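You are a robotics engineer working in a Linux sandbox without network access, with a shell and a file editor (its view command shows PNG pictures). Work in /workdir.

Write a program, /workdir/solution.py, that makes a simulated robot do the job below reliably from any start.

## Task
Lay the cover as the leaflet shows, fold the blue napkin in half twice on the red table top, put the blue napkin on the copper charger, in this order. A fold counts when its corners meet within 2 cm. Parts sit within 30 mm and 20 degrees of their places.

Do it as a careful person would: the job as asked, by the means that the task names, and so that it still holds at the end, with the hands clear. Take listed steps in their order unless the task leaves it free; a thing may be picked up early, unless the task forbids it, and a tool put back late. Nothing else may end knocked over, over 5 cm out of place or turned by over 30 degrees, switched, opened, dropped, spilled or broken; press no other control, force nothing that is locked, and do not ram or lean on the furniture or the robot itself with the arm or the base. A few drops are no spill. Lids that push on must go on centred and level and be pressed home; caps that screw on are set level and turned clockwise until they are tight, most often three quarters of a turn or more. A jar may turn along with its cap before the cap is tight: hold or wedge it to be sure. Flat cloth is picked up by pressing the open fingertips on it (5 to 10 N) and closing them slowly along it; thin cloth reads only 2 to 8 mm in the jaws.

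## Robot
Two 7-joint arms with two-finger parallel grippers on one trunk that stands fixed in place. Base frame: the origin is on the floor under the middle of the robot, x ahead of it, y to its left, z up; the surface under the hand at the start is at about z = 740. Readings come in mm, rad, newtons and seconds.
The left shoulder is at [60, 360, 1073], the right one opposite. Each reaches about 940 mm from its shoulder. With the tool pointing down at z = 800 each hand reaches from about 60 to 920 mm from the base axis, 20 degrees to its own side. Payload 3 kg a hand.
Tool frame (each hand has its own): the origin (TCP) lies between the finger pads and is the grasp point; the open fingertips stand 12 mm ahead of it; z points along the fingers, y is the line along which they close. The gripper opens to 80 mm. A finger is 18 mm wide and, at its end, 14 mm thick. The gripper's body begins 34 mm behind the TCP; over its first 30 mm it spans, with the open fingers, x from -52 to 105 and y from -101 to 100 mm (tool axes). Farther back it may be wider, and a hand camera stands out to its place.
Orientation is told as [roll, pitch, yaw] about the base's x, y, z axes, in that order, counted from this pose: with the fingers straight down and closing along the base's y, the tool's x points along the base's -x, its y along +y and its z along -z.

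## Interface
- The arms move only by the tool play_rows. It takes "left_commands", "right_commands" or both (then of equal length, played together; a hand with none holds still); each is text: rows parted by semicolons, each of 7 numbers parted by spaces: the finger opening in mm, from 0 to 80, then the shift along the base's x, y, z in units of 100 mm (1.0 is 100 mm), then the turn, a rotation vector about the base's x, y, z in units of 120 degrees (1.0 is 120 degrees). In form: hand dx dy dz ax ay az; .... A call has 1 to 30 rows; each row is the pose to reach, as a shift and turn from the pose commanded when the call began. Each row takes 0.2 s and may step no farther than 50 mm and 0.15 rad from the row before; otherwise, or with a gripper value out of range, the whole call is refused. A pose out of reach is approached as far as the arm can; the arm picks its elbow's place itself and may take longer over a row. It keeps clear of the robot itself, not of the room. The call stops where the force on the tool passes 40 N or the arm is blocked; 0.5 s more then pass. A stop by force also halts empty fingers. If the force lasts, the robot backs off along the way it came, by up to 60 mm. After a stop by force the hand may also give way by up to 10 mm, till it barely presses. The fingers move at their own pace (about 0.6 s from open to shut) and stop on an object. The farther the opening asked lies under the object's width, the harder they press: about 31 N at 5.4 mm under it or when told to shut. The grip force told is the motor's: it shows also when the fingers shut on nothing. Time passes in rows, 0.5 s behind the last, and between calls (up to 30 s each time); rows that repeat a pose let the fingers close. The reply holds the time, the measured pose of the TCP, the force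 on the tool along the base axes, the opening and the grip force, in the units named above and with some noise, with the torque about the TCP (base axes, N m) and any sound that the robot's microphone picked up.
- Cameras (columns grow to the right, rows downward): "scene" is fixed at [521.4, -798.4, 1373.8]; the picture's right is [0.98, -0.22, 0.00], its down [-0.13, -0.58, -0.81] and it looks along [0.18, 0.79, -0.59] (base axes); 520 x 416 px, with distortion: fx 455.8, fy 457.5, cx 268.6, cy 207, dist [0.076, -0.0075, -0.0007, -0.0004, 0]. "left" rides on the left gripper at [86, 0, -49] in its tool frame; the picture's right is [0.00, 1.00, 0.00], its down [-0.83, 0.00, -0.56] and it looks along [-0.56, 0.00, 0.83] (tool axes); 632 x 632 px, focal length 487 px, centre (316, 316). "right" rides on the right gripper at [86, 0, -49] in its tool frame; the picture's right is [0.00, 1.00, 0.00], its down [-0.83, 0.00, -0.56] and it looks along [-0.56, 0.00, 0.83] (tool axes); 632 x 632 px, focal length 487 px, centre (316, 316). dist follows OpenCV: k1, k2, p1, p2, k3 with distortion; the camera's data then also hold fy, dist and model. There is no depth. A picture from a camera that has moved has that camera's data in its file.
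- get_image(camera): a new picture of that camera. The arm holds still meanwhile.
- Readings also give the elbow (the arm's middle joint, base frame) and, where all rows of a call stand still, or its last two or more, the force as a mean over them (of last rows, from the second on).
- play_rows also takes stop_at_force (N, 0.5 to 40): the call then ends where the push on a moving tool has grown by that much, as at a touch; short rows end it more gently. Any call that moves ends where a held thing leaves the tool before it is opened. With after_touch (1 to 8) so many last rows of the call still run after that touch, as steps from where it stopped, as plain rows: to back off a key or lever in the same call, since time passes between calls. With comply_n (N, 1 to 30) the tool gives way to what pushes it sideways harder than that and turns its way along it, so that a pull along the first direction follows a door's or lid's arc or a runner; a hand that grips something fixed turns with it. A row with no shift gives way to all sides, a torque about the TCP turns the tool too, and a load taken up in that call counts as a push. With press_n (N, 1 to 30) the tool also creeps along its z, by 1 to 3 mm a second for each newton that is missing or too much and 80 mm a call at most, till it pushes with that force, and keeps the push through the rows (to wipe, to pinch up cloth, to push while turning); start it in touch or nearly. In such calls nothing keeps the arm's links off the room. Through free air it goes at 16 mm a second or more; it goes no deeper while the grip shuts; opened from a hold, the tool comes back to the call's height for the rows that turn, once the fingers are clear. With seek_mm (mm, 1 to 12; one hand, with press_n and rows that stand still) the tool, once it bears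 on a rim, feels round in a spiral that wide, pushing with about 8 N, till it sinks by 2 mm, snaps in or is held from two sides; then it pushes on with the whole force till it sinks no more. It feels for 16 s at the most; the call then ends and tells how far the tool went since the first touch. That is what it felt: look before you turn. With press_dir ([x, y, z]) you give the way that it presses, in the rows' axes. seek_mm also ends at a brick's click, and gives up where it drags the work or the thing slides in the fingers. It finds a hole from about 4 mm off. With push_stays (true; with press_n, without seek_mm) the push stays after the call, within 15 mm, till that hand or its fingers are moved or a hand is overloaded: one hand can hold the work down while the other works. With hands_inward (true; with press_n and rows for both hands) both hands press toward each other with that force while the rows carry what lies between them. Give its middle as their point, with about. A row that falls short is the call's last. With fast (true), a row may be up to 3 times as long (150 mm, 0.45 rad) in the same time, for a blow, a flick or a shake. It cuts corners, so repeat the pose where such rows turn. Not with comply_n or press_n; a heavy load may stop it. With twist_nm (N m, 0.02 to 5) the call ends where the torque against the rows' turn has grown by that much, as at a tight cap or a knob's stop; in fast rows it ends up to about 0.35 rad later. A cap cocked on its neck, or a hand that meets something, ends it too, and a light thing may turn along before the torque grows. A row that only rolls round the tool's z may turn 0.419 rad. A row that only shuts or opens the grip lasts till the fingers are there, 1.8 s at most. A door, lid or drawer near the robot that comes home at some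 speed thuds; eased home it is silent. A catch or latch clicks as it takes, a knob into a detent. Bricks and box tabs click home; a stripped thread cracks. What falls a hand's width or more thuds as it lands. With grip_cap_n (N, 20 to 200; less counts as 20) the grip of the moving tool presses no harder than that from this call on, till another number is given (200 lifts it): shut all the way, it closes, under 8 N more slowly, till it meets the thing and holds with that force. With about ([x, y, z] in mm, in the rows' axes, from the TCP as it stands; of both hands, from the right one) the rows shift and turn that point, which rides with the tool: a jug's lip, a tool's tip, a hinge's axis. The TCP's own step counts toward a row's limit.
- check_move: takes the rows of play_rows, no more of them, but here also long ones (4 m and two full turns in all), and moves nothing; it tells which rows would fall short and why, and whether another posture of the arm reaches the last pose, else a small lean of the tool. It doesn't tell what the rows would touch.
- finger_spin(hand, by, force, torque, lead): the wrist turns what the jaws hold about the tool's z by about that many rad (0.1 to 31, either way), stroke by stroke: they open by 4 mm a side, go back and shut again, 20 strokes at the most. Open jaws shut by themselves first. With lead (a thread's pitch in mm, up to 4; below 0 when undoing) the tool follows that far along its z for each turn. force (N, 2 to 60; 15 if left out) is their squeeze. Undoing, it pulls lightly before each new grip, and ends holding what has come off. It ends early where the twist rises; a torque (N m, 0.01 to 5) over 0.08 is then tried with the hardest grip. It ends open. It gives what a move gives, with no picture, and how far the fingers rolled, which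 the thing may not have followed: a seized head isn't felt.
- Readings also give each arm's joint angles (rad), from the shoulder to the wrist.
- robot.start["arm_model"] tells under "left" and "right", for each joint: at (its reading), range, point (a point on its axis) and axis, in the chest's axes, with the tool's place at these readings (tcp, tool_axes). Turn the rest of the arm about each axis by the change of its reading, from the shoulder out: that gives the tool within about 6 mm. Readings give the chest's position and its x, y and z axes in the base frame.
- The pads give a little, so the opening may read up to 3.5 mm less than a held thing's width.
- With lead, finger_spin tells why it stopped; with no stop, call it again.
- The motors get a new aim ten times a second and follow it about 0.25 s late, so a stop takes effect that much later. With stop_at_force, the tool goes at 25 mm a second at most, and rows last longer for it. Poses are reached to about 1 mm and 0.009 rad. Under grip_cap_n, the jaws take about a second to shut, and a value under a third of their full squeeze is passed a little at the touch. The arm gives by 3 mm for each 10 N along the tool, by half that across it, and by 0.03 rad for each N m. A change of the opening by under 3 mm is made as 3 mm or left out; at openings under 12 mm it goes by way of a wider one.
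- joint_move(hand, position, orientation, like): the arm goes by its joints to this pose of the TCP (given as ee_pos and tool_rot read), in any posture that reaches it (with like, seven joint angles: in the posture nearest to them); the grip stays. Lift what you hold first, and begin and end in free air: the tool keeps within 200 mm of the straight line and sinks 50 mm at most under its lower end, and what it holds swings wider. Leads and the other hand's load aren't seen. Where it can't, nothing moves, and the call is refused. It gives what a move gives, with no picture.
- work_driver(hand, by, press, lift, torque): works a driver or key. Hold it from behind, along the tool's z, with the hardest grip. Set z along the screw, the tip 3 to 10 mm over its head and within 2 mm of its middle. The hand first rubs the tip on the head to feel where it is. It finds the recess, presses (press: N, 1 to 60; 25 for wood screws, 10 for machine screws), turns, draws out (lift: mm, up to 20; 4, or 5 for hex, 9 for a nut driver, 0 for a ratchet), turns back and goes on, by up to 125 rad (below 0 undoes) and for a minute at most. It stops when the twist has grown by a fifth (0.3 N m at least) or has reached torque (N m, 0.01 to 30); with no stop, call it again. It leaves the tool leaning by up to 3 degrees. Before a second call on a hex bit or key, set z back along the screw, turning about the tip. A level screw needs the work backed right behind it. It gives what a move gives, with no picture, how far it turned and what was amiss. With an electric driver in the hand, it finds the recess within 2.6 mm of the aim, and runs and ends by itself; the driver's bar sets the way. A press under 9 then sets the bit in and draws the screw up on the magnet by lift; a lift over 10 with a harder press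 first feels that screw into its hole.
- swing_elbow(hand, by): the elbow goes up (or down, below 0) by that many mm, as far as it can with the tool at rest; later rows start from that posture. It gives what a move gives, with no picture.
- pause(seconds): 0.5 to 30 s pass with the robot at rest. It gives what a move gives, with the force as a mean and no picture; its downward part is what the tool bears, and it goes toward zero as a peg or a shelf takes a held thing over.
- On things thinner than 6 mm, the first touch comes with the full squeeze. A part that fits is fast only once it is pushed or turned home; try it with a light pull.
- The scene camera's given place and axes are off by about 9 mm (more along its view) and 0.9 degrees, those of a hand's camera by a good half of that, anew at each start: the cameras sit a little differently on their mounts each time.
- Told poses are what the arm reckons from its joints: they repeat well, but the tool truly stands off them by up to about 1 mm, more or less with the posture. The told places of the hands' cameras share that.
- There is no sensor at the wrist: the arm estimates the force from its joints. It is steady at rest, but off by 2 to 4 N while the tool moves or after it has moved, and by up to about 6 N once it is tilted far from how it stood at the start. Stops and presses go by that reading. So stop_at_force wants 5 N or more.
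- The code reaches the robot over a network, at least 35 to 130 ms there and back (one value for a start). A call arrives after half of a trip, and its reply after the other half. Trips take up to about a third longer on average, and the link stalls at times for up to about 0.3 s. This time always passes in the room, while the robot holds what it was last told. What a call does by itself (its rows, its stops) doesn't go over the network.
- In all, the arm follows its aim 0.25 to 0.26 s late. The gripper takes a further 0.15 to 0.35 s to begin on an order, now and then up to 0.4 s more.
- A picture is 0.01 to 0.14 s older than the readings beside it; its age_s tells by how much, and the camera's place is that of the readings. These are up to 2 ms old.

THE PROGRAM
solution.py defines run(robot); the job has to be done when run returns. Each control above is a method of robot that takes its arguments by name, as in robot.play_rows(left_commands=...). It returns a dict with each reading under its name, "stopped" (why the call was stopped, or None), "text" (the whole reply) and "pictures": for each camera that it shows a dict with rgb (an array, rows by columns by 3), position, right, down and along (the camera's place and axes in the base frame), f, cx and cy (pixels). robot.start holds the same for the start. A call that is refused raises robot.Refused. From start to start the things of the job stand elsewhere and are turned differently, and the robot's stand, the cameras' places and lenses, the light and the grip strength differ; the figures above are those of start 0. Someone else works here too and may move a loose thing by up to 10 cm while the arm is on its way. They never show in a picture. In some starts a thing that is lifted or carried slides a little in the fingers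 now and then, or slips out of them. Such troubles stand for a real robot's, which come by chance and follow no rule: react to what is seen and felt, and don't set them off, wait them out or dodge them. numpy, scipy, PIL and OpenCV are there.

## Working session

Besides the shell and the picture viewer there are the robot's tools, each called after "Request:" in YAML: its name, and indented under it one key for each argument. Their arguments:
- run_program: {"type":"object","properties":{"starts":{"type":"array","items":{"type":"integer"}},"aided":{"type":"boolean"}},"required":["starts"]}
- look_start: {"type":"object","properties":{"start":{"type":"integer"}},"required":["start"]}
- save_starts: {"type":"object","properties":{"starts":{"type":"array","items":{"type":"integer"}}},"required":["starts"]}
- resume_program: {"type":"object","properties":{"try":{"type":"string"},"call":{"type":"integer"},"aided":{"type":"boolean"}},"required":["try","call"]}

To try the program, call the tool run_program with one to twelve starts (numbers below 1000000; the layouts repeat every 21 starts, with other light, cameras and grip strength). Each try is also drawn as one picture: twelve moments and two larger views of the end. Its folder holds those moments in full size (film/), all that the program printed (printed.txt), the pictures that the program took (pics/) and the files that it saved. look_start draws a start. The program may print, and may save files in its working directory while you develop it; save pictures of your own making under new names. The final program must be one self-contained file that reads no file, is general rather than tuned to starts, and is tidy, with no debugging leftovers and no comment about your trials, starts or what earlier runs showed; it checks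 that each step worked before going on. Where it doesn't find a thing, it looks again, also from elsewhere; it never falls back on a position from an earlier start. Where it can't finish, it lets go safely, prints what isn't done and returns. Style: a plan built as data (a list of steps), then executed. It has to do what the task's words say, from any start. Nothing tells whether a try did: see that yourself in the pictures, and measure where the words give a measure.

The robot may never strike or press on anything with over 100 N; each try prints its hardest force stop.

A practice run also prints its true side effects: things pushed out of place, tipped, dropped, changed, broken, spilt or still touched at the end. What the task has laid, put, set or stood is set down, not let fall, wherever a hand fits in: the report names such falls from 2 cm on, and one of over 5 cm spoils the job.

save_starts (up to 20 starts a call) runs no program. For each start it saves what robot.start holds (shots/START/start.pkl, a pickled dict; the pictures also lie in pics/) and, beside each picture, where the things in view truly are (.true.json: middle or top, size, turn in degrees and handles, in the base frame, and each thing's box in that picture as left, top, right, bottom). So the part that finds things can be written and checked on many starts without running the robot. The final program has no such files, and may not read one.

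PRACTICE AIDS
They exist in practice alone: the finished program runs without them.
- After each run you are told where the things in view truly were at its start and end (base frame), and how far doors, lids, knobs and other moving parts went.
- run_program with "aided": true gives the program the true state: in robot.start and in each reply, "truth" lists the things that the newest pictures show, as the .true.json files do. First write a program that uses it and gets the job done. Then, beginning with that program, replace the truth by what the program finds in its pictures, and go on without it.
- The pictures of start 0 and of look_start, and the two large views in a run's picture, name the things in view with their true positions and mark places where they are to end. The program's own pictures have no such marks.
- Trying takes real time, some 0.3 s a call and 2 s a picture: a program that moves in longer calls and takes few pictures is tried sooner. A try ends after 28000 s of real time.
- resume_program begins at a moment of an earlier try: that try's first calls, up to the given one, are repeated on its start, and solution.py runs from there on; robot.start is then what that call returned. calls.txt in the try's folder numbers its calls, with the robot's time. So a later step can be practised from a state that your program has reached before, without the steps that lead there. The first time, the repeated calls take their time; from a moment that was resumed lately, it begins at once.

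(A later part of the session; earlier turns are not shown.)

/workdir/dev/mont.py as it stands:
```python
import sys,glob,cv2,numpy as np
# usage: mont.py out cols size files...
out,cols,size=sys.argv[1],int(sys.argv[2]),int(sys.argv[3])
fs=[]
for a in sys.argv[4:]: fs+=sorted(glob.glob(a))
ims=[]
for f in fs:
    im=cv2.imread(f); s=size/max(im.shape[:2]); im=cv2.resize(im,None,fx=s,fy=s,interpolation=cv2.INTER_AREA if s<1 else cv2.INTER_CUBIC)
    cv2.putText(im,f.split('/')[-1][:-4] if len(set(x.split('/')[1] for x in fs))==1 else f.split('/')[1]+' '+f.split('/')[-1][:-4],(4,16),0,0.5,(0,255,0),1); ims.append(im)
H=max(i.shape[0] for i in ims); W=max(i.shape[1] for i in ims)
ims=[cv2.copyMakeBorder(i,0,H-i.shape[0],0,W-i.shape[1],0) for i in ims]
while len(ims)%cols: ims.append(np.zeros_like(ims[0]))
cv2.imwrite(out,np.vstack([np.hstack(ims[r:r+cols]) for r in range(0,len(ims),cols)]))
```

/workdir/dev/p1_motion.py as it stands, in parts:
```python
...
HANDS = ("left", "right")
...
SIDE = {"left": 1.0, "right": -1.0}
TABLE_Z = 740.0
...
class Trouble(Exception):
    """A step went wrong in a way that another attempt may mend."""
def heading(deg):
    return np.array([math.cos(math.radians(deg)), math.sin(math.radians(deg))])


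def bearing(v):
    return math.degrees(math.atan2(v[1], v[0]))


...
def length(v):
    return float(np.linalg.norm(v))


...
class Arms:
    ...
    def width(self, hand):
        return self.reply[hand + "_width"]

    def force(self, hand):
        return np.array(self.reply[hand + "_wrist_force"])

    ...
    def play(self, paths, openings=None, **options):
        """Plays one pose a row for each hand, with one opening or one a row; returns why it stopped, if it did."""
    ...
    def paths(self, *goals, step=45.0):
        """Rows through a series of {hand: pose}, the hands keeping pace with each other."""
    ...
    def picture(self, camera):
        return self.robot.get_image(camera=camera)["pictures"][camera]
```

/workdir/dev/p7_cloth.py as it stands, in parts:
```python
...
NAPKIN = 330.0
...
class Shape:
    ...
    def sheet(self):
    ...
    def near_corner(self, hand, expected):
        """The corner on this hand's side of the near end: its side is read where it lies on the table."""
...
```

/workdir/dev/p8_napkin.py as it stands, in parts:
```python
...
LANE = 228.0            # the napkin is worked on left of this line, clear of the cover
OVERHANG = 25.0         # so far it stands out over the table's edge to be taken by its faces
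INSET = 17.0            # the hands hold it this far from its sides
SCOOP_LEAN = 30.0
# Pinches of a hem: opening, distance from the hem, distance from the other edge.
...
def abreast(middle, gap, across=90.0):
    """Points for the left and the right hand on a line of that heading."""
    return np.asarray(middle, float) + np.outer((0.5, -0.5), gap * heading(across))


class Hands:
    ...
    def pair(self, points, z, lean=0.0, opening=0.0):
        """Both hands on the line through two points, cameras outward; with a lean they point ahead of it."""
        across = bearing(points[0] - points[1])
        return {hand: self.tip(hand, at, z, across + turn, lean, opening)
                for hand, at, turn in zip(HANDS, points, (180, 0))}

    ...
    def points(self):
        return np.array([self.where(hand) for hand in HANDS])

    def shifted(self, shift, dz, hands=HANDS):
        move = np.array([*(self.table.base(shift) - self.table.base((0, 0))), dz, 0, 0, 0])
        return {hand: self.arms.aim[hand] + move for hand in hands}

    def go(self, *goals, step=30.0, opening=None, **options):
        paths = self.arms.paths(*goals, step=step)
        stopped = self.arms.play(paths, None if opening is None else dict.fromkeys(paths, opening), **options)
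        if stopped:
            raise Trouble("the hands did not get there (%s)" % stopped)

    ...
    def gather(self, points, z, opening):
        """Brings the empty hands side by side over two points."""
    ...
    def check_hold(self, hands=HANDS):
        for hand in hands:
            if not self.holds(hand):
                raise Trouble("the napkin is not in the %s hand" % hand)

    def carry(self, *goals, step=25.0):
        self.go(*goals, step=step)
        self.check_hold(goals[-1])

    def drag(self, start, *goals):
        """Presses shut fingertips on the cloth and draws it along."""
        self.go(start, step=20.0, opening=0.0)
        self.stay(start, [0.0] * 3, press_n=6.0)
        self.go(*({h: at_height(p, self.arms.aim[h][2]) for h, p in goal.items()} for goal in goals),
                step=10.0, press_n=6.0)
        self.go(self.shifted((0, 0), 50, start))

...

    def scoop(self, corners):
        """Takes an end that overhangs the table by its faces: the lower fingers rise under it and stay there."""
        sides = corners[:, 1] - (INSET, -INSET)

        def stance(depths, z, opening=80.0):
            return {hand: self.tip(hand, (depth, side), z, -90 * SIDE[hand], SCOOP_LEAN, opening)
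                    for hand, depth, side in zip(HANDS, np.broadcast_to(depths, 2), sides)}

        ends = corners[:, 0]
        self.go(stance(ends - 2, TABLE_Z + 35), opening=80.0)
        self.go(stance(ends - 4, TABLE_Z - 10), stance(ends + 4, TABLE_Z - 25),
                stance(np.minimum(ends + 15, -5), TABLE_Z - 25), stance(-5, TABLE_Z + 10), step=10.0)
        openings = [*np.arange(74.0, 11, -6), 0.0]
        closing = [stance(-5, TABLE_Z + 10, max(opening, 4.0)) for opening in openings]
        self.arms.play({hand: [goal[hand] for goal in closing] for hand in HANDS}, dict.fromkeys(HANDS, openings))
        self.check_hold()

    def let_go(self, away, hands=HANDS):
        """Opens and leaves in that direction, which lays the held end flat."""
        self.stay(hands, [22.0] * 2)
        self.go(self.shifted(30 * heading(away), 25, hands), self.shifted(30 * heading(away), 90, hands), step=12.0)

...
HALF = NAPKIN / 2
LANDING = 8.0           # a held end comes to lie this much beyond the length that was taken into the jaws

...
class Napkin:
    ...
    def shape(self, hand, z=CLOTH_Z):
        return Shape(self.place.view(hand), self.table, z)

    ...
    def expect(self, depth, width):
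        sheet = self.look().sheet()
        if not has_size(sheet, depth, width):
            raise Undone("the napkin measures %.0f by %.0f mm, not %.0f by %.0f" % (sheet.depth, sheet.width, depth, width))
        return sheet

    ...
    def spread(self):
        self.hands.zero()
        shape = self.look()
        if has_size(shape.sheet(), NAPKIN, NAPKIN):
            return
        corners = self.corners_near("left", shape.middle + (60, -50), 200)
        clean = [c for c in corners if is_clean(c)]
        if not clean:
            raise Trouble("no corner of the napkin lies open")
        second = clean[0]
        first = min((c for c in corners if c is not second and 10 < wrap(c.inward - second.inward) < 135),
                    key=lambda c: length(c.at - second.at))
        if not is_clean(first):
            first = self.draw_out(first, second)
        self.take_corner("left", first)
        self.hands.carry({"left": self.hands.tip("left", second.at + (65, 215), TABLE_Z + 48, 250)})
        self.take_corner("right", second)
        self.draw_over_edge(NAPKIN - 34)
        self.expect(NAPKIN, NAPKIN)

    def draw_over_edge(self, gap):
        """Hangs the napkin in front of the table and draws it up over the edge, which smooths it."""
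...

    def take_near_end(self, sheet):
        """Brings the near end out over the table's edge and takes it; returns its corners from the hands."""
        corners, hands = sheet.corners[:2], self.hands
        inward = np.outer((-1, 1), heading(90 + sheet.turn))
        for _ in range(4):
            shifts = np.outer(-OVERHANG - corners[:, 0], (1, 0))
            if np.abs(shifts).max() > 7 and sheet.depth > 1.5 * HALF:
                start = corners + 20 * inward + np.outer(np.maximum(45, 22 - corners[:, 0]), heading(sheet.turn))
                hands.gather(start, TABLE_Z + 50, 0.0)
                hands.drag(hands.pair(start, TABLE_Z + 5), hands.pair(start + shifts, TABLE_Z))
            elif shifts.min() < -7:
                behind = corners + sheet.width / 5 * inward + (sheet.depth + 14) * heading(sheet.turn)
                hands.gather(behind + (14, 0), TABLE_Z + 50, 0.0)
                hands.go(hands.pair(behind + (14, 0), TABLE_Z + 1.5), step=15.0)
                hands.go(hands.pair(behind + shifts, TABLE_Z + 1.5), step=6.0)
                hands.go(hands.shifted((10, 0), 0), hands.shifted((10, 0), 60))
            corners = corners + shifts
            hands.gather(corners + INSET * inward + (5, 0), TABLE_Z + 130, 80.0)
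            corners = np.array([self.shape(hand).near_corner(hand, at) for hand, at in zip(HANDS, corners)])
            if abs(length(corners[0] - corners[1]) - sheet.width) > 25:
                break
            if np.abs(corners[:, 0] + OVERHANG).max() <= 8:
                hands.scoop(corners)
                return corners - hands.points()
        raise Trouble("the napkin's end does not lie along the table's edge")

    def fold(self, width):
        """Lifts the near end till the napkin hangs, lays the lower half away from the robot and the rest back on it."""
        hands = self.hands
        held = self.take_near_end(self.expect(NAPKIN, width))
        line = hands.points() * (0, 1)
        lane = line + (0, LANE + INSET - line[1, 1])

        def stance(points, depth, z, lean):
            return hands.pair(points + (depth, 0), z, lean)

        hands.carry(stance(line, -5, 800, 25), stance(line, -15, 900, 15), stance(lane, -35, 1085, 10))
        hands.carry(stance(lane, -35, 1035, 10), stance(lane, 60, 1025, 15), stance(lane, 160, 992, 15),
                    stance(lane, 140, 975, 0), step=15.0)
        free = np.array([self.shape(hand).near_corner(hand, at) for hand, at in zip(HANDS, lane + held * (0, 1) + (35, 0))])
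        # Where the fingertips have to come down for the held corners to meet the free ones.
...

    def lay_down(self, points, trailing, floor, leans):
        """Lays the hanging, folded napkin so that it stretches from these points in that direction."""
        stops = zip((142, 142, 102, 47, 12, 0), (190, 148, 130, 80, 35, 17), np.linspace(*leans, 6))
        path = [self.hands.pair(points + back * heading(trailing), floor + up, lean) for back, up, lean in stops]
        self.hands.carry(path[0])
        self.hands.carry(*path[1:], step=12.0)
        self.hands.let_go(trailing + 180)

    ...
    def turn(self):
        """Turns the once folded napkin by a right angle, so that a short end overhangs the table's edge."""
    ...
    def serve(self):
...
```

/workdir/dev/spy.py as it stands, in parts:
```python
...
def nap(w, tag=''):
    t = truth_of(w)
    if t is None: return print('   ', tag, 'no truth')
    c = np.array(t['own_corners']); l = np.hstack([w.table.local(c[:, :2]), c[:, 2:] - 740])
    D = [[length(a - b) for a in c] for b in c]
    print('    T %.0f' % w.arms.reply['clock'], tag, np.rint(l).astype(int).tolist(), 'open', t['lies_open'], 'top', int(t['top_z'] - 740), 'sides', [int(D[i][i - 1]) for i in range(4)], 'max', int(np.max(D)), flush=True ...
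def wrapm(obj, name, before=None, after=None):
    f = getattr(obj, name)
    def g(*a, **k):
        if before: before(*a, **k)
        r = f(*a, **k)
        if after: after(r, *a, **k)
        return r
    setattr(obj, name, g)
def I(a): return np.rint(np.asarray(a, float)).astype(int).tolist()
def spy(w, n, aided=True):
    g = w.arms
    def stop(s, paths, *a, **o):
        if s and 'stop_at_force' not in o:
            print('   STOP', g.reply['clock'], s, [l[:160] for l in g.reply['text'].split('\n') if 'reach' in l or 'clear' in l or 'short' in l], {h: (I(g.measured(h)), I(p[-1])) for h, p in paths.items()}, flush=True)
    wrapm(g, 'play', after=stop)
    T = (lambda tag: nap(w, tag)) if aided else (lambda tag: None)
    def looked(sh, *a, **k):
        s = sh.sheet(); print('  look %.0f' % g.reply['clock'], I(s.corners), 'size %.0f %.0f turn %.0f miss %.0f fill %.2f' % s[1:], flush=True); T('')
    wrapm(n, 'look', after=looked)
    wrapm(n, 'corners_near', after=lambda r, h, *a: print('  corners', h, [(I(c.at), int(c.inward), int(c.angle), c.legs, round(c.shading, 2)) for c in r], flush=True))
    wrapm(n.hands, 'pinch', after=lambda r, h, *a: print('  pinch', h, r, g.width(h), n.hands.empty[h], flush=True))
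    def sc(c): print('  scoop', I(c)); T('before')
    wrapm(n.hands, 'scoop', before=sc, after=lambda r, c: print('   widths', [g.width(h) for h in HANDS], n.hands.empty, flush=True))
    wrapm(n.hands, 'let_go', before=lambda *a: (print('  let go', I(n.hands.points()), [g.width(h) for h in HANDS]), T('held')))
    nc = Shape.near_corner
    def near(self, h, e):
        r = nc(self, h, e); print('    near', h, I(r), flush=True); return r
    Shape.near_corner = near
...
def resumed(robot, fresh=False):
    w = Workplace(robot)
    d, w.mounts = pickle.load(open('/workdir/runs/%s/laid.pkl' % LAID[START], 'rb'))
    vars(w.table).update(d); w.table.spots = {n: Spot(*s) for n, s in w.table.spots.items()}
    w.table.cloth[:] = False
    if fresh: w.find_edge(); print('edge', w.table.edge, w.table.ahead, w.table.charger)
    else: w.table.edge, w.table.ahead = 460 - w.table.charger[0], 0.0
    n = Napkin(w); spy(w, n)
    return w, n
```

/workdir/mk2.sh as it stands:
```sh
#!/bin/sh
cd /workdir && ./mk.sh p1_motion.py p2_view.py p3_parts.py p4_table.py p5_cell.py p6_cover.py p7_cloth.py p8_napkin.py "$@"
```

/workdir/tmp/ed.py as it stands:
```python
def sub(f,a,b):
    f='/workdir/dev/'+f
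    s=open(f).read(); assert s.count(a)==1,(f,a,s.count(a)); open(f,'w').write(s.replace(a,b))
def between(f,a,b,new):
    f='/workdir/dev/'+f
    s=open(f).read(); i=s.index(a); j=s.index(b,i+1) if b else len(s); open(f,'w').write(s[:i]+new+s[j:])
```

View /workdir/tmp/a.png

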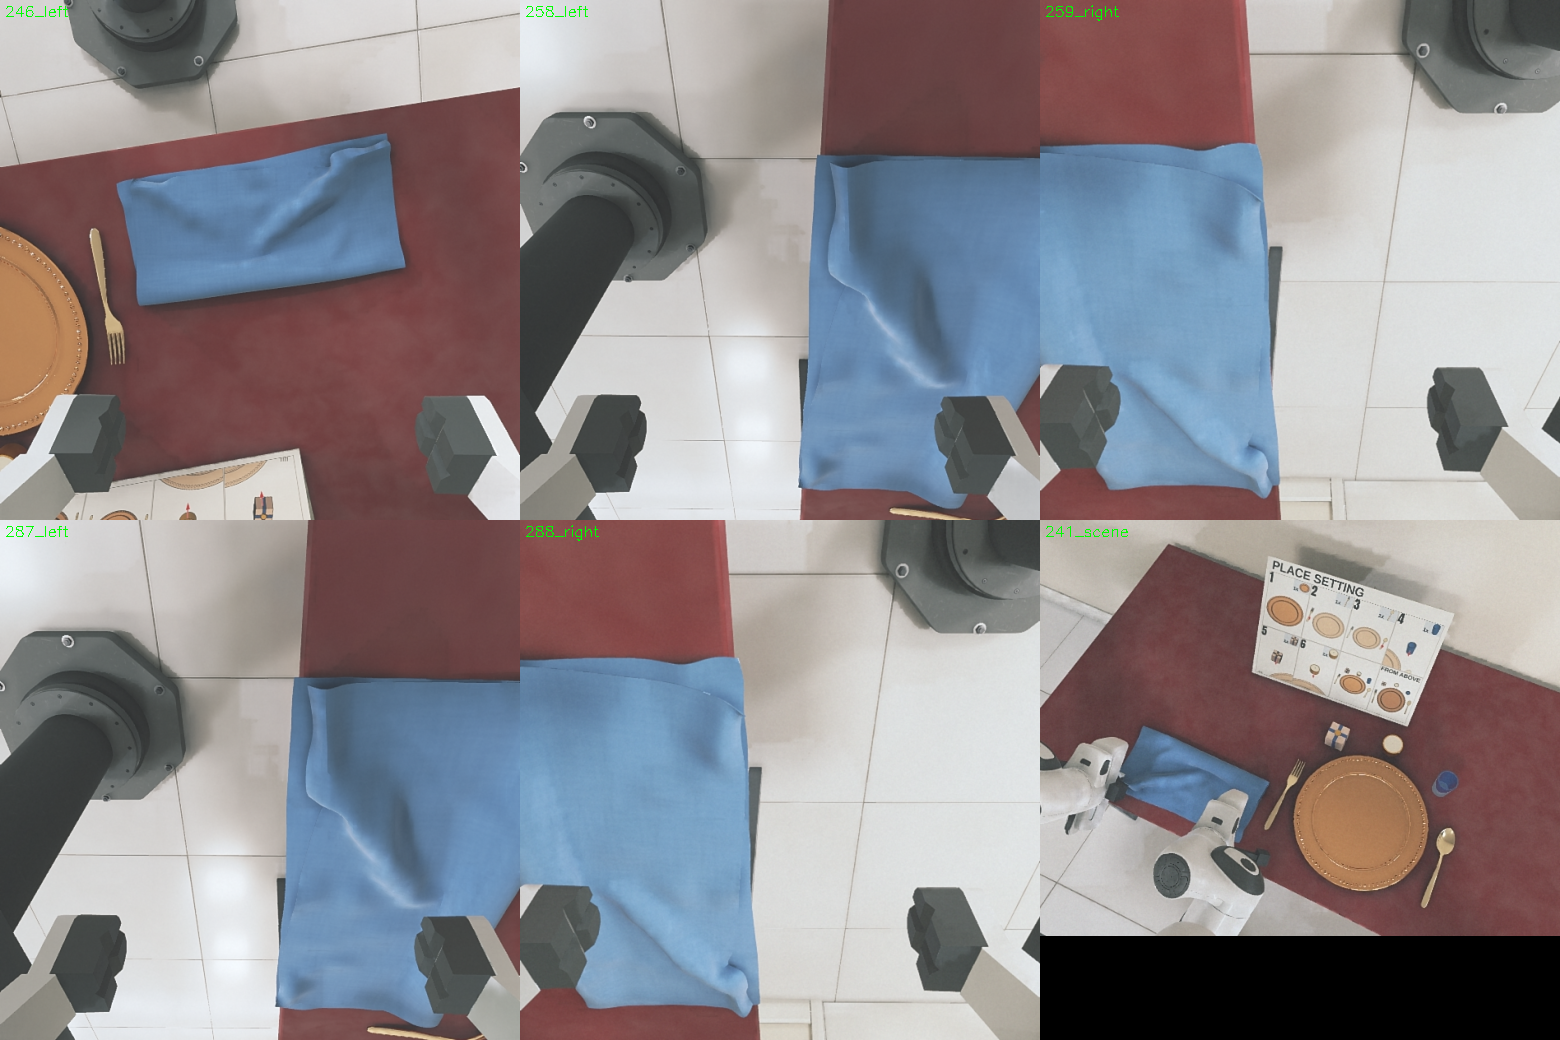

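```bash
cd /workdir && awk '$2>330 && $2<390' runs/047_start13/calls.txt | tr '\n' ';'
cat > dev/e13.py <<'E'


def run(robot):
    w, n = resumed(robot)
    w.table.edge = -199.0
    H = n.hands; H.empty = dict(left=0.0, right=0.0)
    def after(r, *a, **k):
        print('   go', I(H.points()), [w.arms.width(h) for h in HANDS], [I(w.arms.force(h)) for h in HANDS]); nap(w); w.arms.picture('right')
    wrapm(w.arms, 'play', after=after)
    corners = np.array([[-20., 573], [-17, 252]])
    H.scoop(corners)
    line = H.points() * (0, 1); lane = line + (0, LANE + INSET - line[1, 1])
    st = lambda p, d, z, l: H.pair(p + (d, 0), z, l)
    for g in (st(line, -5, 800, 25), st(line, -15, 900, 15), st(lane, -35, 1085, 10)): H.carry(g)
E
./mk2.sh spy.py e13.py; sed -i 's/w.table.edge, w.table.ahead = 460/w.table.edge, w.table.ahead = 450/' dev/spy.py
```

```text
182 333.8 s play_rows;183 333.8 s get_image;184 334.0 s get_image;185 334.8 s play_rows;186 334.8 s get_image;187 335.0 s get_image;188 339.9 s play_rows;189 342.2 s play_rows;190 343.5 s play_rows;191 344.7 s play_rows;192 346.4 s play_rows;193 347.4 s play_rows;194 348.7 s play_rows;195 348.8 s get_image;196 348.8 s get_image;197 348.9 s get_image;198 352.2 s play_rows;199 355.4 s play_rows;200 358.4 s play_rows;201 361.9 s play_rows;202 366.6 s play_rows;203 366.7 s get_image;204 366.8 s get_image;205 373.8 s play_rows;206 373.9 s get_image;207 375.2 s play_rows;208 377.8 s play_rows;209 382.0 s play_rows;210 386.9 s play_rows;211 386.9 s get_image;212 387.1 s get_image;213 387.9 s play_rows;214 388.0 s get_image;215 388.1 s get_image;1645 ../solution.py
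```

Request:
resume_program:
  try: "runs/047_start13"
  call: 197
  aided: true

```text
start 13: the program ran to its end; ended at 364 s after 19 calls; force stops 0; side effects: cover napkin is still touched; picture: runs/048_start13/film.png
truly, at the start (base frame, mm): dessert fork middle [850.0, 287.0, 746.0], turned -96.0 degrees; dessert spoon middle [761.0, 247.0, 747.0], turned -101.0 degrees; blue shot glass middle [680.0, 106.0, 774.0], turned -60.0 degrees; pink favour box middle [670.0, -462.0, 761.0], turned -80.0 degrees; gold tea light middle [842.0, -21.0, 755.0], turned -86.0 degrees; blue napkin middle [588.0, 220.0, 758.0], its own corners [[619.0, 304.0, 742.0], [673.0, 174.0, 741.0], [638.0, 104.0, 741.0], [505.0, 228.0, 741.0]], 29% lying open; red table top top [810.0, 0.0, 740.0], turned -90.0 degrees; cover charger top [650.0, -170.0, 745.0], turned -90.0 degrees; copper charger middle [650.0, -170.0, 747.0], turned -90.0 degrees
truly, at the end (base frame, mm): dessert fork middle [630.0, 12.0, 746.0], turned -2.0 degrees; dessert spoon middle [625.0, -359.0, 747.0], turned 0.0 degrees; blue shot glass middle [796.0, -312.0, 774.0], turned -151.0 degrees; pink favour box middle [809.0, -44.0, 761.0], turned -91.0 degrees; gold tea light middle [843.0, -173.0, 755.0], turned -86.0 degrees; blue napkin middle [412.0, 218.0, 938.0], its own corners [[414.0, 382.0, 1087.0], [408.0, 383.0, 777.0], [419.0, 50.0, 781.0], [412.0, 73.0, 1109.0]], 12% lying open; red table top top [810.0, 0.0, 740.0], turned -90.0 degrees; cover charger top [650.0, -170.0, 745.0], turned -90.0 degrees
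  scoop [[-20, 573], [-17, 252]]
    T 349 before [[-21, 579, -19], [307, 574, 1], [305, 243, 6], [-18, 254, -13]] open 0.94 top 7 sides [325, 328, 331, 323] max 468
   go [[13, 556], [16, 269]] [79.8, 79.8] [[-1, 0, 0], [1, -2, -2]]
    T 352  [[-21, 579, -19], [307, 574, 1], [305, 243, 6], [-18, 254, -13]] open 0.94 top 7 sides [325, 328, 331, 323] max 468
   go [[30, 556], [30, 269]] [79.8, 79.8] [[-1, 1, -1], [2, 0, 0]]
    T 356  [[-10, 575, 11], [307, 574, 1], [305, 243, 6], [-6, 260, 31]] open 0.95 top 33 sides [315, 317, 331, 312] max 457
   go [[-3, 556], [-3, 269]] [2.1, 1.8] [[0, 1, -1], [3, 0, 0]]
    T 359  [[-4, 576, 12], [302, 576, 1], [301, 243, 6], [-14, 267, 32]] open 0.95 top 32 sides [309, 306, 333, 316] max 451
   widths [2.1, 1.8] {'left': 0.0, 'right': 0.0}
   go [[-5, 556], [-5, 269]] [2.1, 1.8] [[1, 0, -1], [3, -1, -1]]
    T 360  [[-6, 576, 62], [285, 577, 1], [286, 246, 6], [-14, 268, 83]] open 0.91 top 83 sides [308, 297, 331, 310] max 444
   go [[-15, 556], [-15, 269]] [2.1, 1.8] [[1, 0, -1], [2, 0, -1]]
    T 361  [[-16, 577, 162], [205, 576, 1], [205, 248, 6], [-21, 267, 183]] open 0.72 top 183 sides [310, 273, 328, 287] max 425
   go [[-35, 532], [-35, 245]] [2.1, 1.8] [[0, 0, -1], [1, 2, -1]]
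    T 364  [[-36, 552, 347], [-52, 553, 37], [-39, 219, 41], [-38, 243, 369]] open 0.13 top 369 sides [309, 310, 334, 328] max 454
```

```bash
cd /workdir && python3 dev/mont.py tmp/a.png 3 520 'runs/048_start13/pics/*_right.png'; ls runs/048_start13/pics | grep png
```

```text
235_scene.png
236_scene.png
238_scene.png
239_right.png
241_scene.png
242_right.png
244_scene.png
245_right.png
247_scene.png
248_right.png
250_scene.png
251_right.png
253_scene.png
254_right.png
```

View /workdir/tmp/a.png

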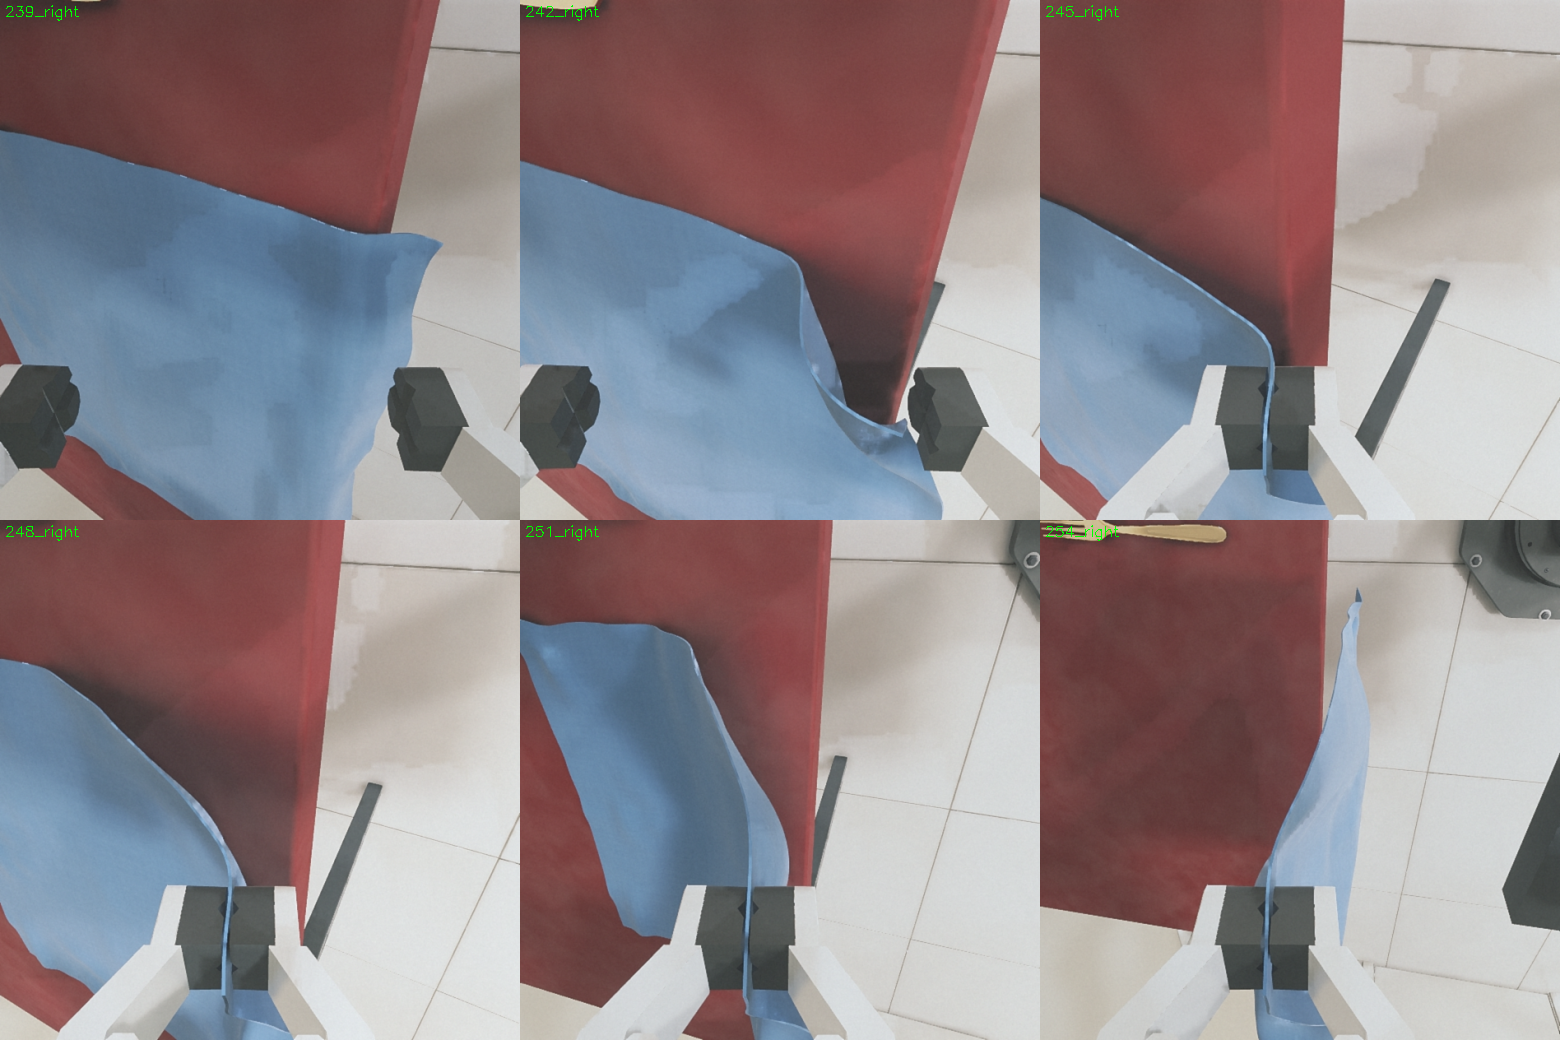

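```bash
cd /workdir && tail -3 runs/048_start13/calls.txt
cat > dev/e13.py <<'E'


def run(robot):
    w, n = resumed(robot)
    H = n.hands; H.empty = dict(left=0.0, right=0.0); w.arms.opening = dict(left=0.0, right=0.0)
    for k in range(12):
        goal = {**H.shifted((0, 2), 0, ['left']), **H.shifted((0, -2), 0, ['right'])}
        P = w.arms.paths(goal); P = {h: p * 4 for h, p in P.items()}
        w.arms.play(P)
        print('   go', I(H.points()), [w.arms.width(h) for h in HANDS], [w.arms.force(h).round(1).tolist() for h in HANDS]); nap(w)
        if k % 4 == 3: w.arms.picture('right')
E
./mk2.sh spy.py e13.py
```

```text
214 363.6 s play_rows
215 363.7 s get_image
216 363.7 s get_image
1642 ../solution.py
```

Request:
resume_program:
  try: "runs/048_start13"
  call: 216
  aided: true

```text
start 13: the program ran to its end; ended at 381 s after 27 calls; force stops 0; side effects: cover napkin is still touched; picture: runs/049_start13/film.png
truly, at the start (base frame, mm): dessert fork middle [850.0, 287.0, 746.0], turned -96.0 degrees; dessert spoon middle [761.0, 247.0, 747.0], turned -101.0 degrees; blue shot glass middle [680.0, 106.0, 774.0], turned -60.0 degrees; pink favour box middle [670.0, -462.0, 761.0], turned -80.0 degrees; gold tea light middle [842.0, -21.0, 755.0], turned -86.0 degrees; blue napkin middle [588.0, 220.0, 758.0], its own corners [[619.0, 304.0, 742.0], [673.0, 174.0, 741.0], [638.0, 104.0, 741.0], [505.0, 228.0, 741.0]], 29% lying open; red table top top [810.0, 0.0, 740.0], turned -90.0 degrees; cover charger top [650.0, -170.0, 745.0], turned -90.0 degrees; copper charger middle [650.0, -170.0, 747.0], turned -90.0 degrees
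truly, at the end (base frame, mm): dessert fork middle [630.0, 12.0, 746.0], turned -2.0 degrees; dessert spoon middle [625.0, -359.0, 747.0], turned 0.0 degrees; blue shot glass middle [796.0, -312.0, 774.0], turned -151.0 degrees; pink favour box middle [809.0, -44.0, 761.0], turned -91.0 degrees; gold tea light middle [843.0, -173.0, 755.0], turned -86.0 degrees; blue napkin middle [421.0, 216.0, 952.0], its own corners [[414.0, 401.0, 1086.0], [420.0, 377.0, 783.0], [423.0, 44.0, 795.0], [410.0, 55.0, 1111.0]], 8% lying open; red table top top [810.0, 0.0, 740.0], turned -90.0 degrees; cover charger top [650.0, -170.0, 745.0], turned -90.0 degrees
.1, 1.8] [[-0.5, -0.1, 0.0], [-0.1, 1.2, -0.8]]
    T 365  [[-36, 554, 347], [-22, 553, 37], [-29, 220, 41], [-38, 241, 369]] open 0.13 top 369 sides [313, 310, 333, 328] max 455
   go [[-35, 535], [-35, 240]] [2.1, 1.8] [[-0.4, -0.7, 0.0], [-0.1, 0.9, 0.3]]
    T 366  [[-36, 556, 347], [-28, 554, 37], [-28, 220, 41], [-38, 239, 369]] open 0.12 top 369 sides [317, 310, 334, 328] max 457
   go [[-35, 537], [-35, 238]] [2.1, 1.8] [[-0.8, -1.2, -1.0], [0.1, 1.3, 0.6]]
    T 368  [[-36, 558, 347], [-33, 554, 37], [-29, 220, 41], [-38, 237, 369]] open 0.11 top 369 sides [321, 310, 334, 328] max 459
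   go [[-35, 539], [-35, 236]] [2.1, 1.8] [[0.1, -1.2, -0.3], [0.2, 1.3, 0.5]]
    T 369  [[-36, 560, 347], [-35, 554, 37], [-29, 220, 41], [-39, 236, 369]] open 0.1 top 369 sides [324, 310, 334, 328] max 459
   go [[-35, 541], [-35, 234]] [2.1, 1.8] [[0.3, -0.8, -0.9], [0.3, 1.3, 0.8]]
    T 371  [[-36, 562, 347], [-37, 554, 37], [-35, 220, 41], [-39, 233, 369]] open 0.08 top 369 sides [329, 310, 334, 328] max 461
   go [[-35, 543], [-35, 232]] [2.1, 1.8] [[0.5, -2.5, -0.8], [0.6, 2.8, 0.9]]
    T 372  [[-36, 564, 346], [-35, 554, 38], [-36, 221, 41], [-38, 232, 369]] open 0.06 top 369 sides [332, 308, 333, 328] max 461
   go [[-35, 545], [-35, 230]] [2.1, 1.8] [[0.9, -4.7, -0.4], [0.5, 4.3, 0.3]]
    T 374  [[-36, 565, 346], [-35, 554, 39], [-35, 221, 42], [-38, 230, 369]] open 0.05 top 369 sides [335, 307, 333, 327] max 462
   go [[-35, 547], [-35, 228]] [2.1, 1.8] [[1.0, -7.0, -0.3], [1.9, 7.0, 1.0]]
    T 375  [[-36, 566, 346], [-34, 552, 39], [-32, 219, 45], [-39, 229, 370]] open 0.07 top 370 sides [337, 307, 333, 325] max 462
   go [[-35, 549], [-35, 226]] [2.1, 1.8] [[1.0, -9.0, -0.9], [1.2, 10.0, 0.7]]
    T 376  [[-36, 568, 347], [-33, 550, 41], [-30, 218, 48], [-39, 228, 370]] open 0.07 top 370 sides [340, 306, 332, 322] max 460
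   go [[-35, 551], [-35, 224]] [2.1, 1.8] [[0.8, -12.1, -0.4], [1.0, 13.3, 0.8]]
    T 378  [[-36, 569, 347], [-32, 549, 41], [-28, 216, 51], [-40, 227, 370]] open 0.08 top 370 sides [342, 306, 333, 319] max 460
   go [[-35, 553], [-35, 222]] [2.1, 1.8] [[0.2, -15.3, -0.3], [1.3, 16.9, -0.3]]
    T 379  [[-36, 570, 346], [-31, 547, 42], [-27, 214, 54], [-40, 226, 371]] open 0.08 top 371 sides [344, 304, 333, 317] max 460
   go [[-35, 555], [-35, 220]] [2.1, 1.8] [[-0.1, -19.4, -0.3], [0.1, 20.7, -0.5]]
    T 381  [[-36, 571, 346], [-30, 547, 43], [-27, 214, 55], [-40, 225, 371]] open 0.08 top 371 sides [346, 304, 333, 316] max 460
```

```bash
cd /workdir && python3 - <<'E'
exec(open('tmp/ed.py').read())
f='p8_napkin.py'
sub(f,'''OVERHANG = 25.0         # so far it stands out over the table's edge to be taken by its faces
INSET = 17.0            # the hands hold it this far from its sides
''','''OVERHANG = 22.0         # so far it stands out over the table's edge to be taken by its faces
''')
sub(f,'''    def scoop(self, corners):
        """Takes an end that overhangs the table by its faces: the lower fingers rise under it and stay there."""
        sides = corners[:, 1] - (INSET, -INSET)
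''','''    def tauten(self):
        """Moves the hands apart till the held edge pulls at them, and eases it again; returns their distance."""
        points = self.points()
        across = heading(bearing(points[0] - points[1]))

        def widen(mm):
            self.arms.play({hand: [self.shifted(SIDE[hand] * mm / 2 * across, 0)[hand]] * 3 for hand in HANDS})
            return (self.arms.force("right") - self.arms.force("left"))[:2] @ across / 2

        widen(-10)
        slack = widen(4)
        for _ in range(16):
            if widen(4) > slack + 3.5:
                widen(-6)
                self.check_hold()
                return length(np.subtract(*self.points()))
        raise Trouble("the napkin's edge does not come taut")

    def scoop(self, corners, inset):
        """Takes an end that overhangs the table by its faces: the lower fingers rise under it and stay there."""
        sides = corners[:, 1] - (inset, -inset)
''')
sub(f,'LANDING = 8.0 ','LANDING = 5.0 ')
between(f,'    def take_near_end(self, sheet):','    def lay_down','''    def take_near_end(self, sheet):
        """Brings the near end out over the table's edge and takes it; returns how far it reaches into the jaws."""
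        corners, hands = sheet.corners[:2], self.hands
        inward, inset = np.outer((-1, 1), heading(90 + sheet.turn)), 28.0 if sheet.width > 1.5 * HALF else 17.0
        behind = corners + sheet.width / 5 * inward + (sheet.depth + 28) * heading(sheet.turn)
        pushed = behind - (14 + (12 if sheet.width > 1.5 * HALF else 0), 0)
        for _ in range(4):
            shifts = np.outer(-OVERHANG - corners[:, 0], (1, 0))
            if shifts.max() > 12 or (shifts.min() < -6 and sheet.depth > 1.5 * HALF):
                start = corners + 20 * inward + np.outer(np.maximum(45, 22 - corners[:, 0]), heading(sheet.turn))
                hands.gather(start, TABLE_Z + 50, 0.0)
                hands.drag(hands.pair(start, TABLE_Z + 5), hands.pair(start + shifts - (4, 0), TABLE_Z))
            elif shifts.min() < -6:
                pushed = pushed + shifts
                hands.gather(behind, TABLE_Z + 50, 0.0)
                hands.go(hands.pair(behind, TABLE_Z + 1.5), step=15.0)
                hands.go(hands.pair(pushed, TABLE_Z + 1.5), step=6.0)
                hands.go(hands.shifted((14, 0), 0), hands.shifted((14, 0), 60))
            corners = corners + shifts
            hands.gather(corners + inset * inward + (5, 0), TABLE_Z + 130, 80.0)
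            corners = np.array([self.shape(hand).near_corner(hand, at) for hand, at in zip(HANDS, corners)])
            if abs(length(corners[0] - corners[1]) - sheet.width) > 25:
                break
            if (np.abs(corners[:, 0] + OVERHANG + 3) <= 9).all():
                hands.scoop(corners, inset)
                return hands.points()[:, 0] - corners[:, 0]
        raise Trouble("the napkin's end does not lie along the table's edge")

    def fold(self, width):
        """Lifts the near end till the napkin hangs, lays the lower half away from the robot and the rest back on it."""
        hands, lane = self.hands, LANE + width / 2
        held = self.take_near_end(self.expect(NAPKIN, width))
        line = hands.points() * (0, 1)

        def stance(depth, z, lean):
            return hands.pair(line + (depth, 0), z, lean)

        hands.carry(stance(-5, 800, 25), stance(-15, 900, 15))
        line = line + (0, lane - line[:, 1].mean())
        hands.carry(stance(-35, 1085, 10))
        gap = hands.tauten()
        line = abreast((0, lane), gap)
        hands.carry(stance(-35, 1035, 10), stance(60, 1025, 15), stance(155, 992, 15), stance(135, 975, 0), step=15.0)
        free = np.array([self.shape(hand).near_corner(hand, at) for hand, at in zip(HANDS, abreast((30, lane), width))])
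        goal = free + np.outer(held + LANDING, (1, 0))
        line = abreast(goal.mean(axis=0), gap, bearing(goal[0] - goal[1]))
        hands.carry(stance(145, 905, 15), stance(150, 864, 15), stance(0, 759, 28), step=12.0)
        hands.let_go(180)
        self.middle = free.mean(axis=0) + (HALF / 2, 0)
        self.expect(HALF, width)

''')
sub(f,'''        self.draw_over_edge(NAPKIN - 34)
''','''        self.draw_over_edge(NAPKIN - 34)
''')
sub('spy.py','''    def sc(c): print''','''    wrapm(n.hands, 'tauten', after=lambda r: (print('  taut %.0f' % r, I(n.hands.points())), T('')))
    def sc(c, i): print''')
sub('spy.py','after=lambda r, c: print','after=lambda r, c, i: print')
open('dev/e13.py','w').write('''

def run(robot):
    w, n = resumed(robot)
    n.hands.empty = dict(left=0.0, right=0.0)
    n.fold(NAPKIN); n.turn(); n.fold(HALF); n.serve()
''')
E
./mk2.sh spy.py e13.py
```

```text
1658 ../solution.py
```

Request:
resume_program:
  try: "runs/047_start13"
  call: 184
  aided: true

```text
start 13: the program crashed; ended at 472 s after 81 calls; force stops 0; side effects: cover napkin on the floor; picture: runs/050_start13/film.png
truly, at the start (base frame, mm): dessert fork middle [850.0, 287.0, 746.0], turned -96.0 degrees; dessert spoon middle [761.0, 247.0, 747.0], turned -101.0 degrees; blue shot glass middle [680.0, 106.0, 774.0], turned -60.0 degrees; pink favour box middle [670.0, -462.0, 761.0], turned -80.0 degrees; gold tea light middle [842.0, -21.0, 755.0], turned -86.0 degrees; blue napkin middle [588.0, 220.0, 758.0], its own corners [[619.0, 304.0, 742.0], [673.0, 174.0, 741.0], [638.0, 104.0, 741.0], [505.0, 228.0, 741.0]], 29% lying open; red table top top [810.0, 0.0, 740.0], turned -90.0 degrees; cover charger top [650.0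, -170.0, 745.0], turned -90.0 degrees; copper charger middle [650.0, -170.0, 747.0], turned -90.0 degrees
truly, at the end (base frame, mm): dessert fork middle [630.0, 12.0, 746.0], turned -2.0 degrees; dessert spoon middle [625.0, -359.0, 747.0], turned 0.0 degrees; blue shot glass middle [796.0, -312.0, 774.0], turned -151.0 degrees; pink favour box middle [809.0, -44.0, 761.0], turned -91.0 degrees; gold tea light middle [843.0, -173.0, 755.0], turned -86.0 degrees; blue napkin middle [448.0, 251.0, 13.0], its own corners [[513.0, 399.0, 12.0], [408.0, 424.0, 1.0], [498.0, 194.0, 10.0], [543.0, 162.0, 1.0]], 35% lying open; red table top top [810.0, 0.0, 740.0], turned -90.0 degrees; cover charger top [650.0, -170.0, 745.0], turned -90.0 degrees; copper charger middle [650.0, -170.0, 747.0], turned -90.0 degrees
  look 338 [[26, 582], [11, 254], [337, 231], [353, 561]] size 328 329 turn -4 miss 6 fill 0.98
    T 338  [[25, 583, 3], [354, 560, 1], [337, 229, 5], [12, 257, 4]] open 0.97 top 9 sides [326, 329, 331, 326] max 471
    near left [-21, 574]
    near right [-17, 252]
  scoop [[-21, 574], [-17, 252]]
    T 351 before [[-23, 580, -16], [308, 574, 1], [306, 243, 6], [-19, 254, -12]] open 0.94 top 7 sides [326, 331, 331, 325] max 471
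   widths [2.1, 8.1] {'left': 0.0, 'right': 0.0}
  taut 286 [[-35, 536], [-35, 250]]
    T 378  [[-40, 567, 350], [-35, 566, 39], [-31, 233, 35], [-40, 234, 361]] open 0.06 top 361 sides [333, 311, 333, 326] max 462
    near left [36, 559]
    near right [34, 235]
  let go [[58, 540], [53, 254]] [2.1, 8.3]
    T 389 held [[52, 571, 22], [36, 563, 1], [40, 234, 1], [44, 238, 33]] open 0.47 top 35 sides [333, 27, 329, 32] max 337
  look 402 [[26, 566], [32, 232], [198, 229], [190, 571]] size 165 338 turn 1 miss 3 fill 0.98
    T 402  [[24, 562, 4], [36, 563, 1], [40, 233, 1], [32, 231, 5]] open 0.49 top 17 sides [331, 12, 330, 9] max 332
  look 403 [[26, 565], [32, 231], [198, 229], [190, 571]] size 165 338 turn 1 miss 3 fill 0.98
    T 403  [[24, 562, 4], [36, 563, 1], [40, 233, 1], [32, 231, 5]] open 0.49 top 17 sides [331, 12, 330, 9] max 332
    near left [24, 558]
    near right [25, 235]
    near left [-20, 558]
    near right [-7, 232]
    near left [-16, 563]
    near right [-16, 241]
Traceback (most recent call last):
  File "solution.py", line 1658, in run
    n.fold(NAPKIN); n.turn(); n.fold(HALF); n.serve()
                    ~~~~~~^^
  File "solution.py", line 1581, in turn
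    gap = self.lift_folded(HALF, NAPKIN)
  File "solution.py", line 1573, in lift_folded
    self.take_near_end(self.expect(depth, width))
    ~~~~~~~~~~~~~~~~~~^^^^^^^^^^^^^^^^^^^^^^^^^^^
  File "solution.py", line 1533, in take_near_end
    corners = np.array([self.shape(hand).near_corner(hand, at) for hand, at in zip(HANDS, corners)])
                        ~~~~~~~~~~^^^^^^
  File "solution.py", line 1425, in shape
    return Shape(self.place.view(hand), self.table, z)
  File "solution.py", line 1168, in __init__
    raise Trouble("the napkin is not to be seen")
<run_path>.Trouble: the napkin is not to be seen
```

```bash
cd /workdir && cat runs/050_start13/printed.txt | cut -c1-260
```

```text
  look 338 [[26, 582], [11, 254], [337, 231], [353, 561]] size 328 329 turn -4 miss 6 fill 0.98
    T 338  [[25, 583, 3], [354, 560, 1], [337, 229, 5], [12, 257, 4]] open 0.97 top 9 sides [326, 329, 331, 326] max 471
    near left [-21, 574]
    near right [-17, 252]
  scoop [[-21, 574], [-17, 252]]
    T 351 before [[-23, 580, -16], [308, 574, 1], [306, 243, 6], [-19, 254, -12]] open 0.94 top 7 sides [326, 331, 331, 325] max 471
   widths [2.1, 8.1] {'left': 0.0, 'right': 0.0}
  taut 286 [[-35, 536], [-35, 250]]
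    T 378  [[-40, 567, 350], [-35, 566, 39], [-31, 233, 35], [-40, 234, 361]] open 0.06 top 361 sides [333, 311, 333, 326] max 462
    near left [36, 559]
    near right [34, 235]
  let go [[58, 540], [53, 254]] [2.1, 8.3]
    T 389 held [[52, 571, 22], [36, 563, 1], [40, 234, 1], [44, 238, 33]] open 0.47 top 35 sides [333, 27, 329, 32] max 337
  look 402 [[26, 566], [32, 232], [198, 229], [190, 571]] size 165 338 turn 1 miss 3 fill 0.98
    T 402  [[24, 562, 4], [36, 563, 1], [40, 233, 1], [32, 231, 5]] open 0.49 top 17 sides [331, 12, 330, 9] max 332
  look 403 [[26, 565], [32, 231], [198, 229], [190, 571]] size 165 338 turn 1 miss 3 fill 0.98
    T 403  [[24, 562, 4], [36, 563, 1], [40, 233, 1], [32, 231, 5]] open 0.49 top 17 sides [331, 12, 330, 9] max 332
    near left [24, 558]
    near right [25, 235]
    near left [-20, 558]
    near right [-7, 232]
    near left [-16, 563]
    near right [-16, 241]
Traceback (most recent call last):
  File "solution.py", line 1658, in run
    n.fold(NAPKIN); n.turn(); n.fold(HALF); n.serve()
                    ~~~~~~^^
  File "solution.py", line 1581, in turn
    gap = self.lift_folded(HALF, NAPKIN)
  File "solution.py", line 1573, in lift_folded
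    self.take_near_end(self.expect(depth, width))
    ~~~~~~~~~~~~~~~~~~^^^^^^^^^^^^^^^^^^^^^^^^^^^
  File "solution.py", line 1533, in take_near_end
    corners = np.array([self.shape(hand).near_corner(hand, at) for hand, at in zip(HANDS, corners)])
                        ~~~~~~~~~~^^^^^^
  File "solution.py", line 1425, in shape
    return Shape(self.place.view(hand), self.table, z)
  File "solution.py", line 1168, in __init__
    raise Trouble("the napkin is not to be seen")
<run_path>.Trouble: the napkin is not to be seen
```

```bash
cd /workdir && ls runs/050_start13/pics | grep png | tr '\n' ' '; python3 dev/mont.py tmp/a.png 4 400 'runs/050_start13/pics/2[6-9]*_left.png' 'runs/050_start13/pics/2[6-9]*_right.png' 'runs/050_start13/pics/3*.png'
```

```text
221_scene.png 223_left.png 225_left.png 226_scene.png 234_left.png 235_right.png 236_scene.png 254_scene.png 256_left.png 257_right.png 259_scene.png 264_left.png 265_scene.png 267_left.png 268_scene.png 276_left.png 277_right.png 286_left.png 287_right.png 296_left.png 297_right.png 305_left.png 
```

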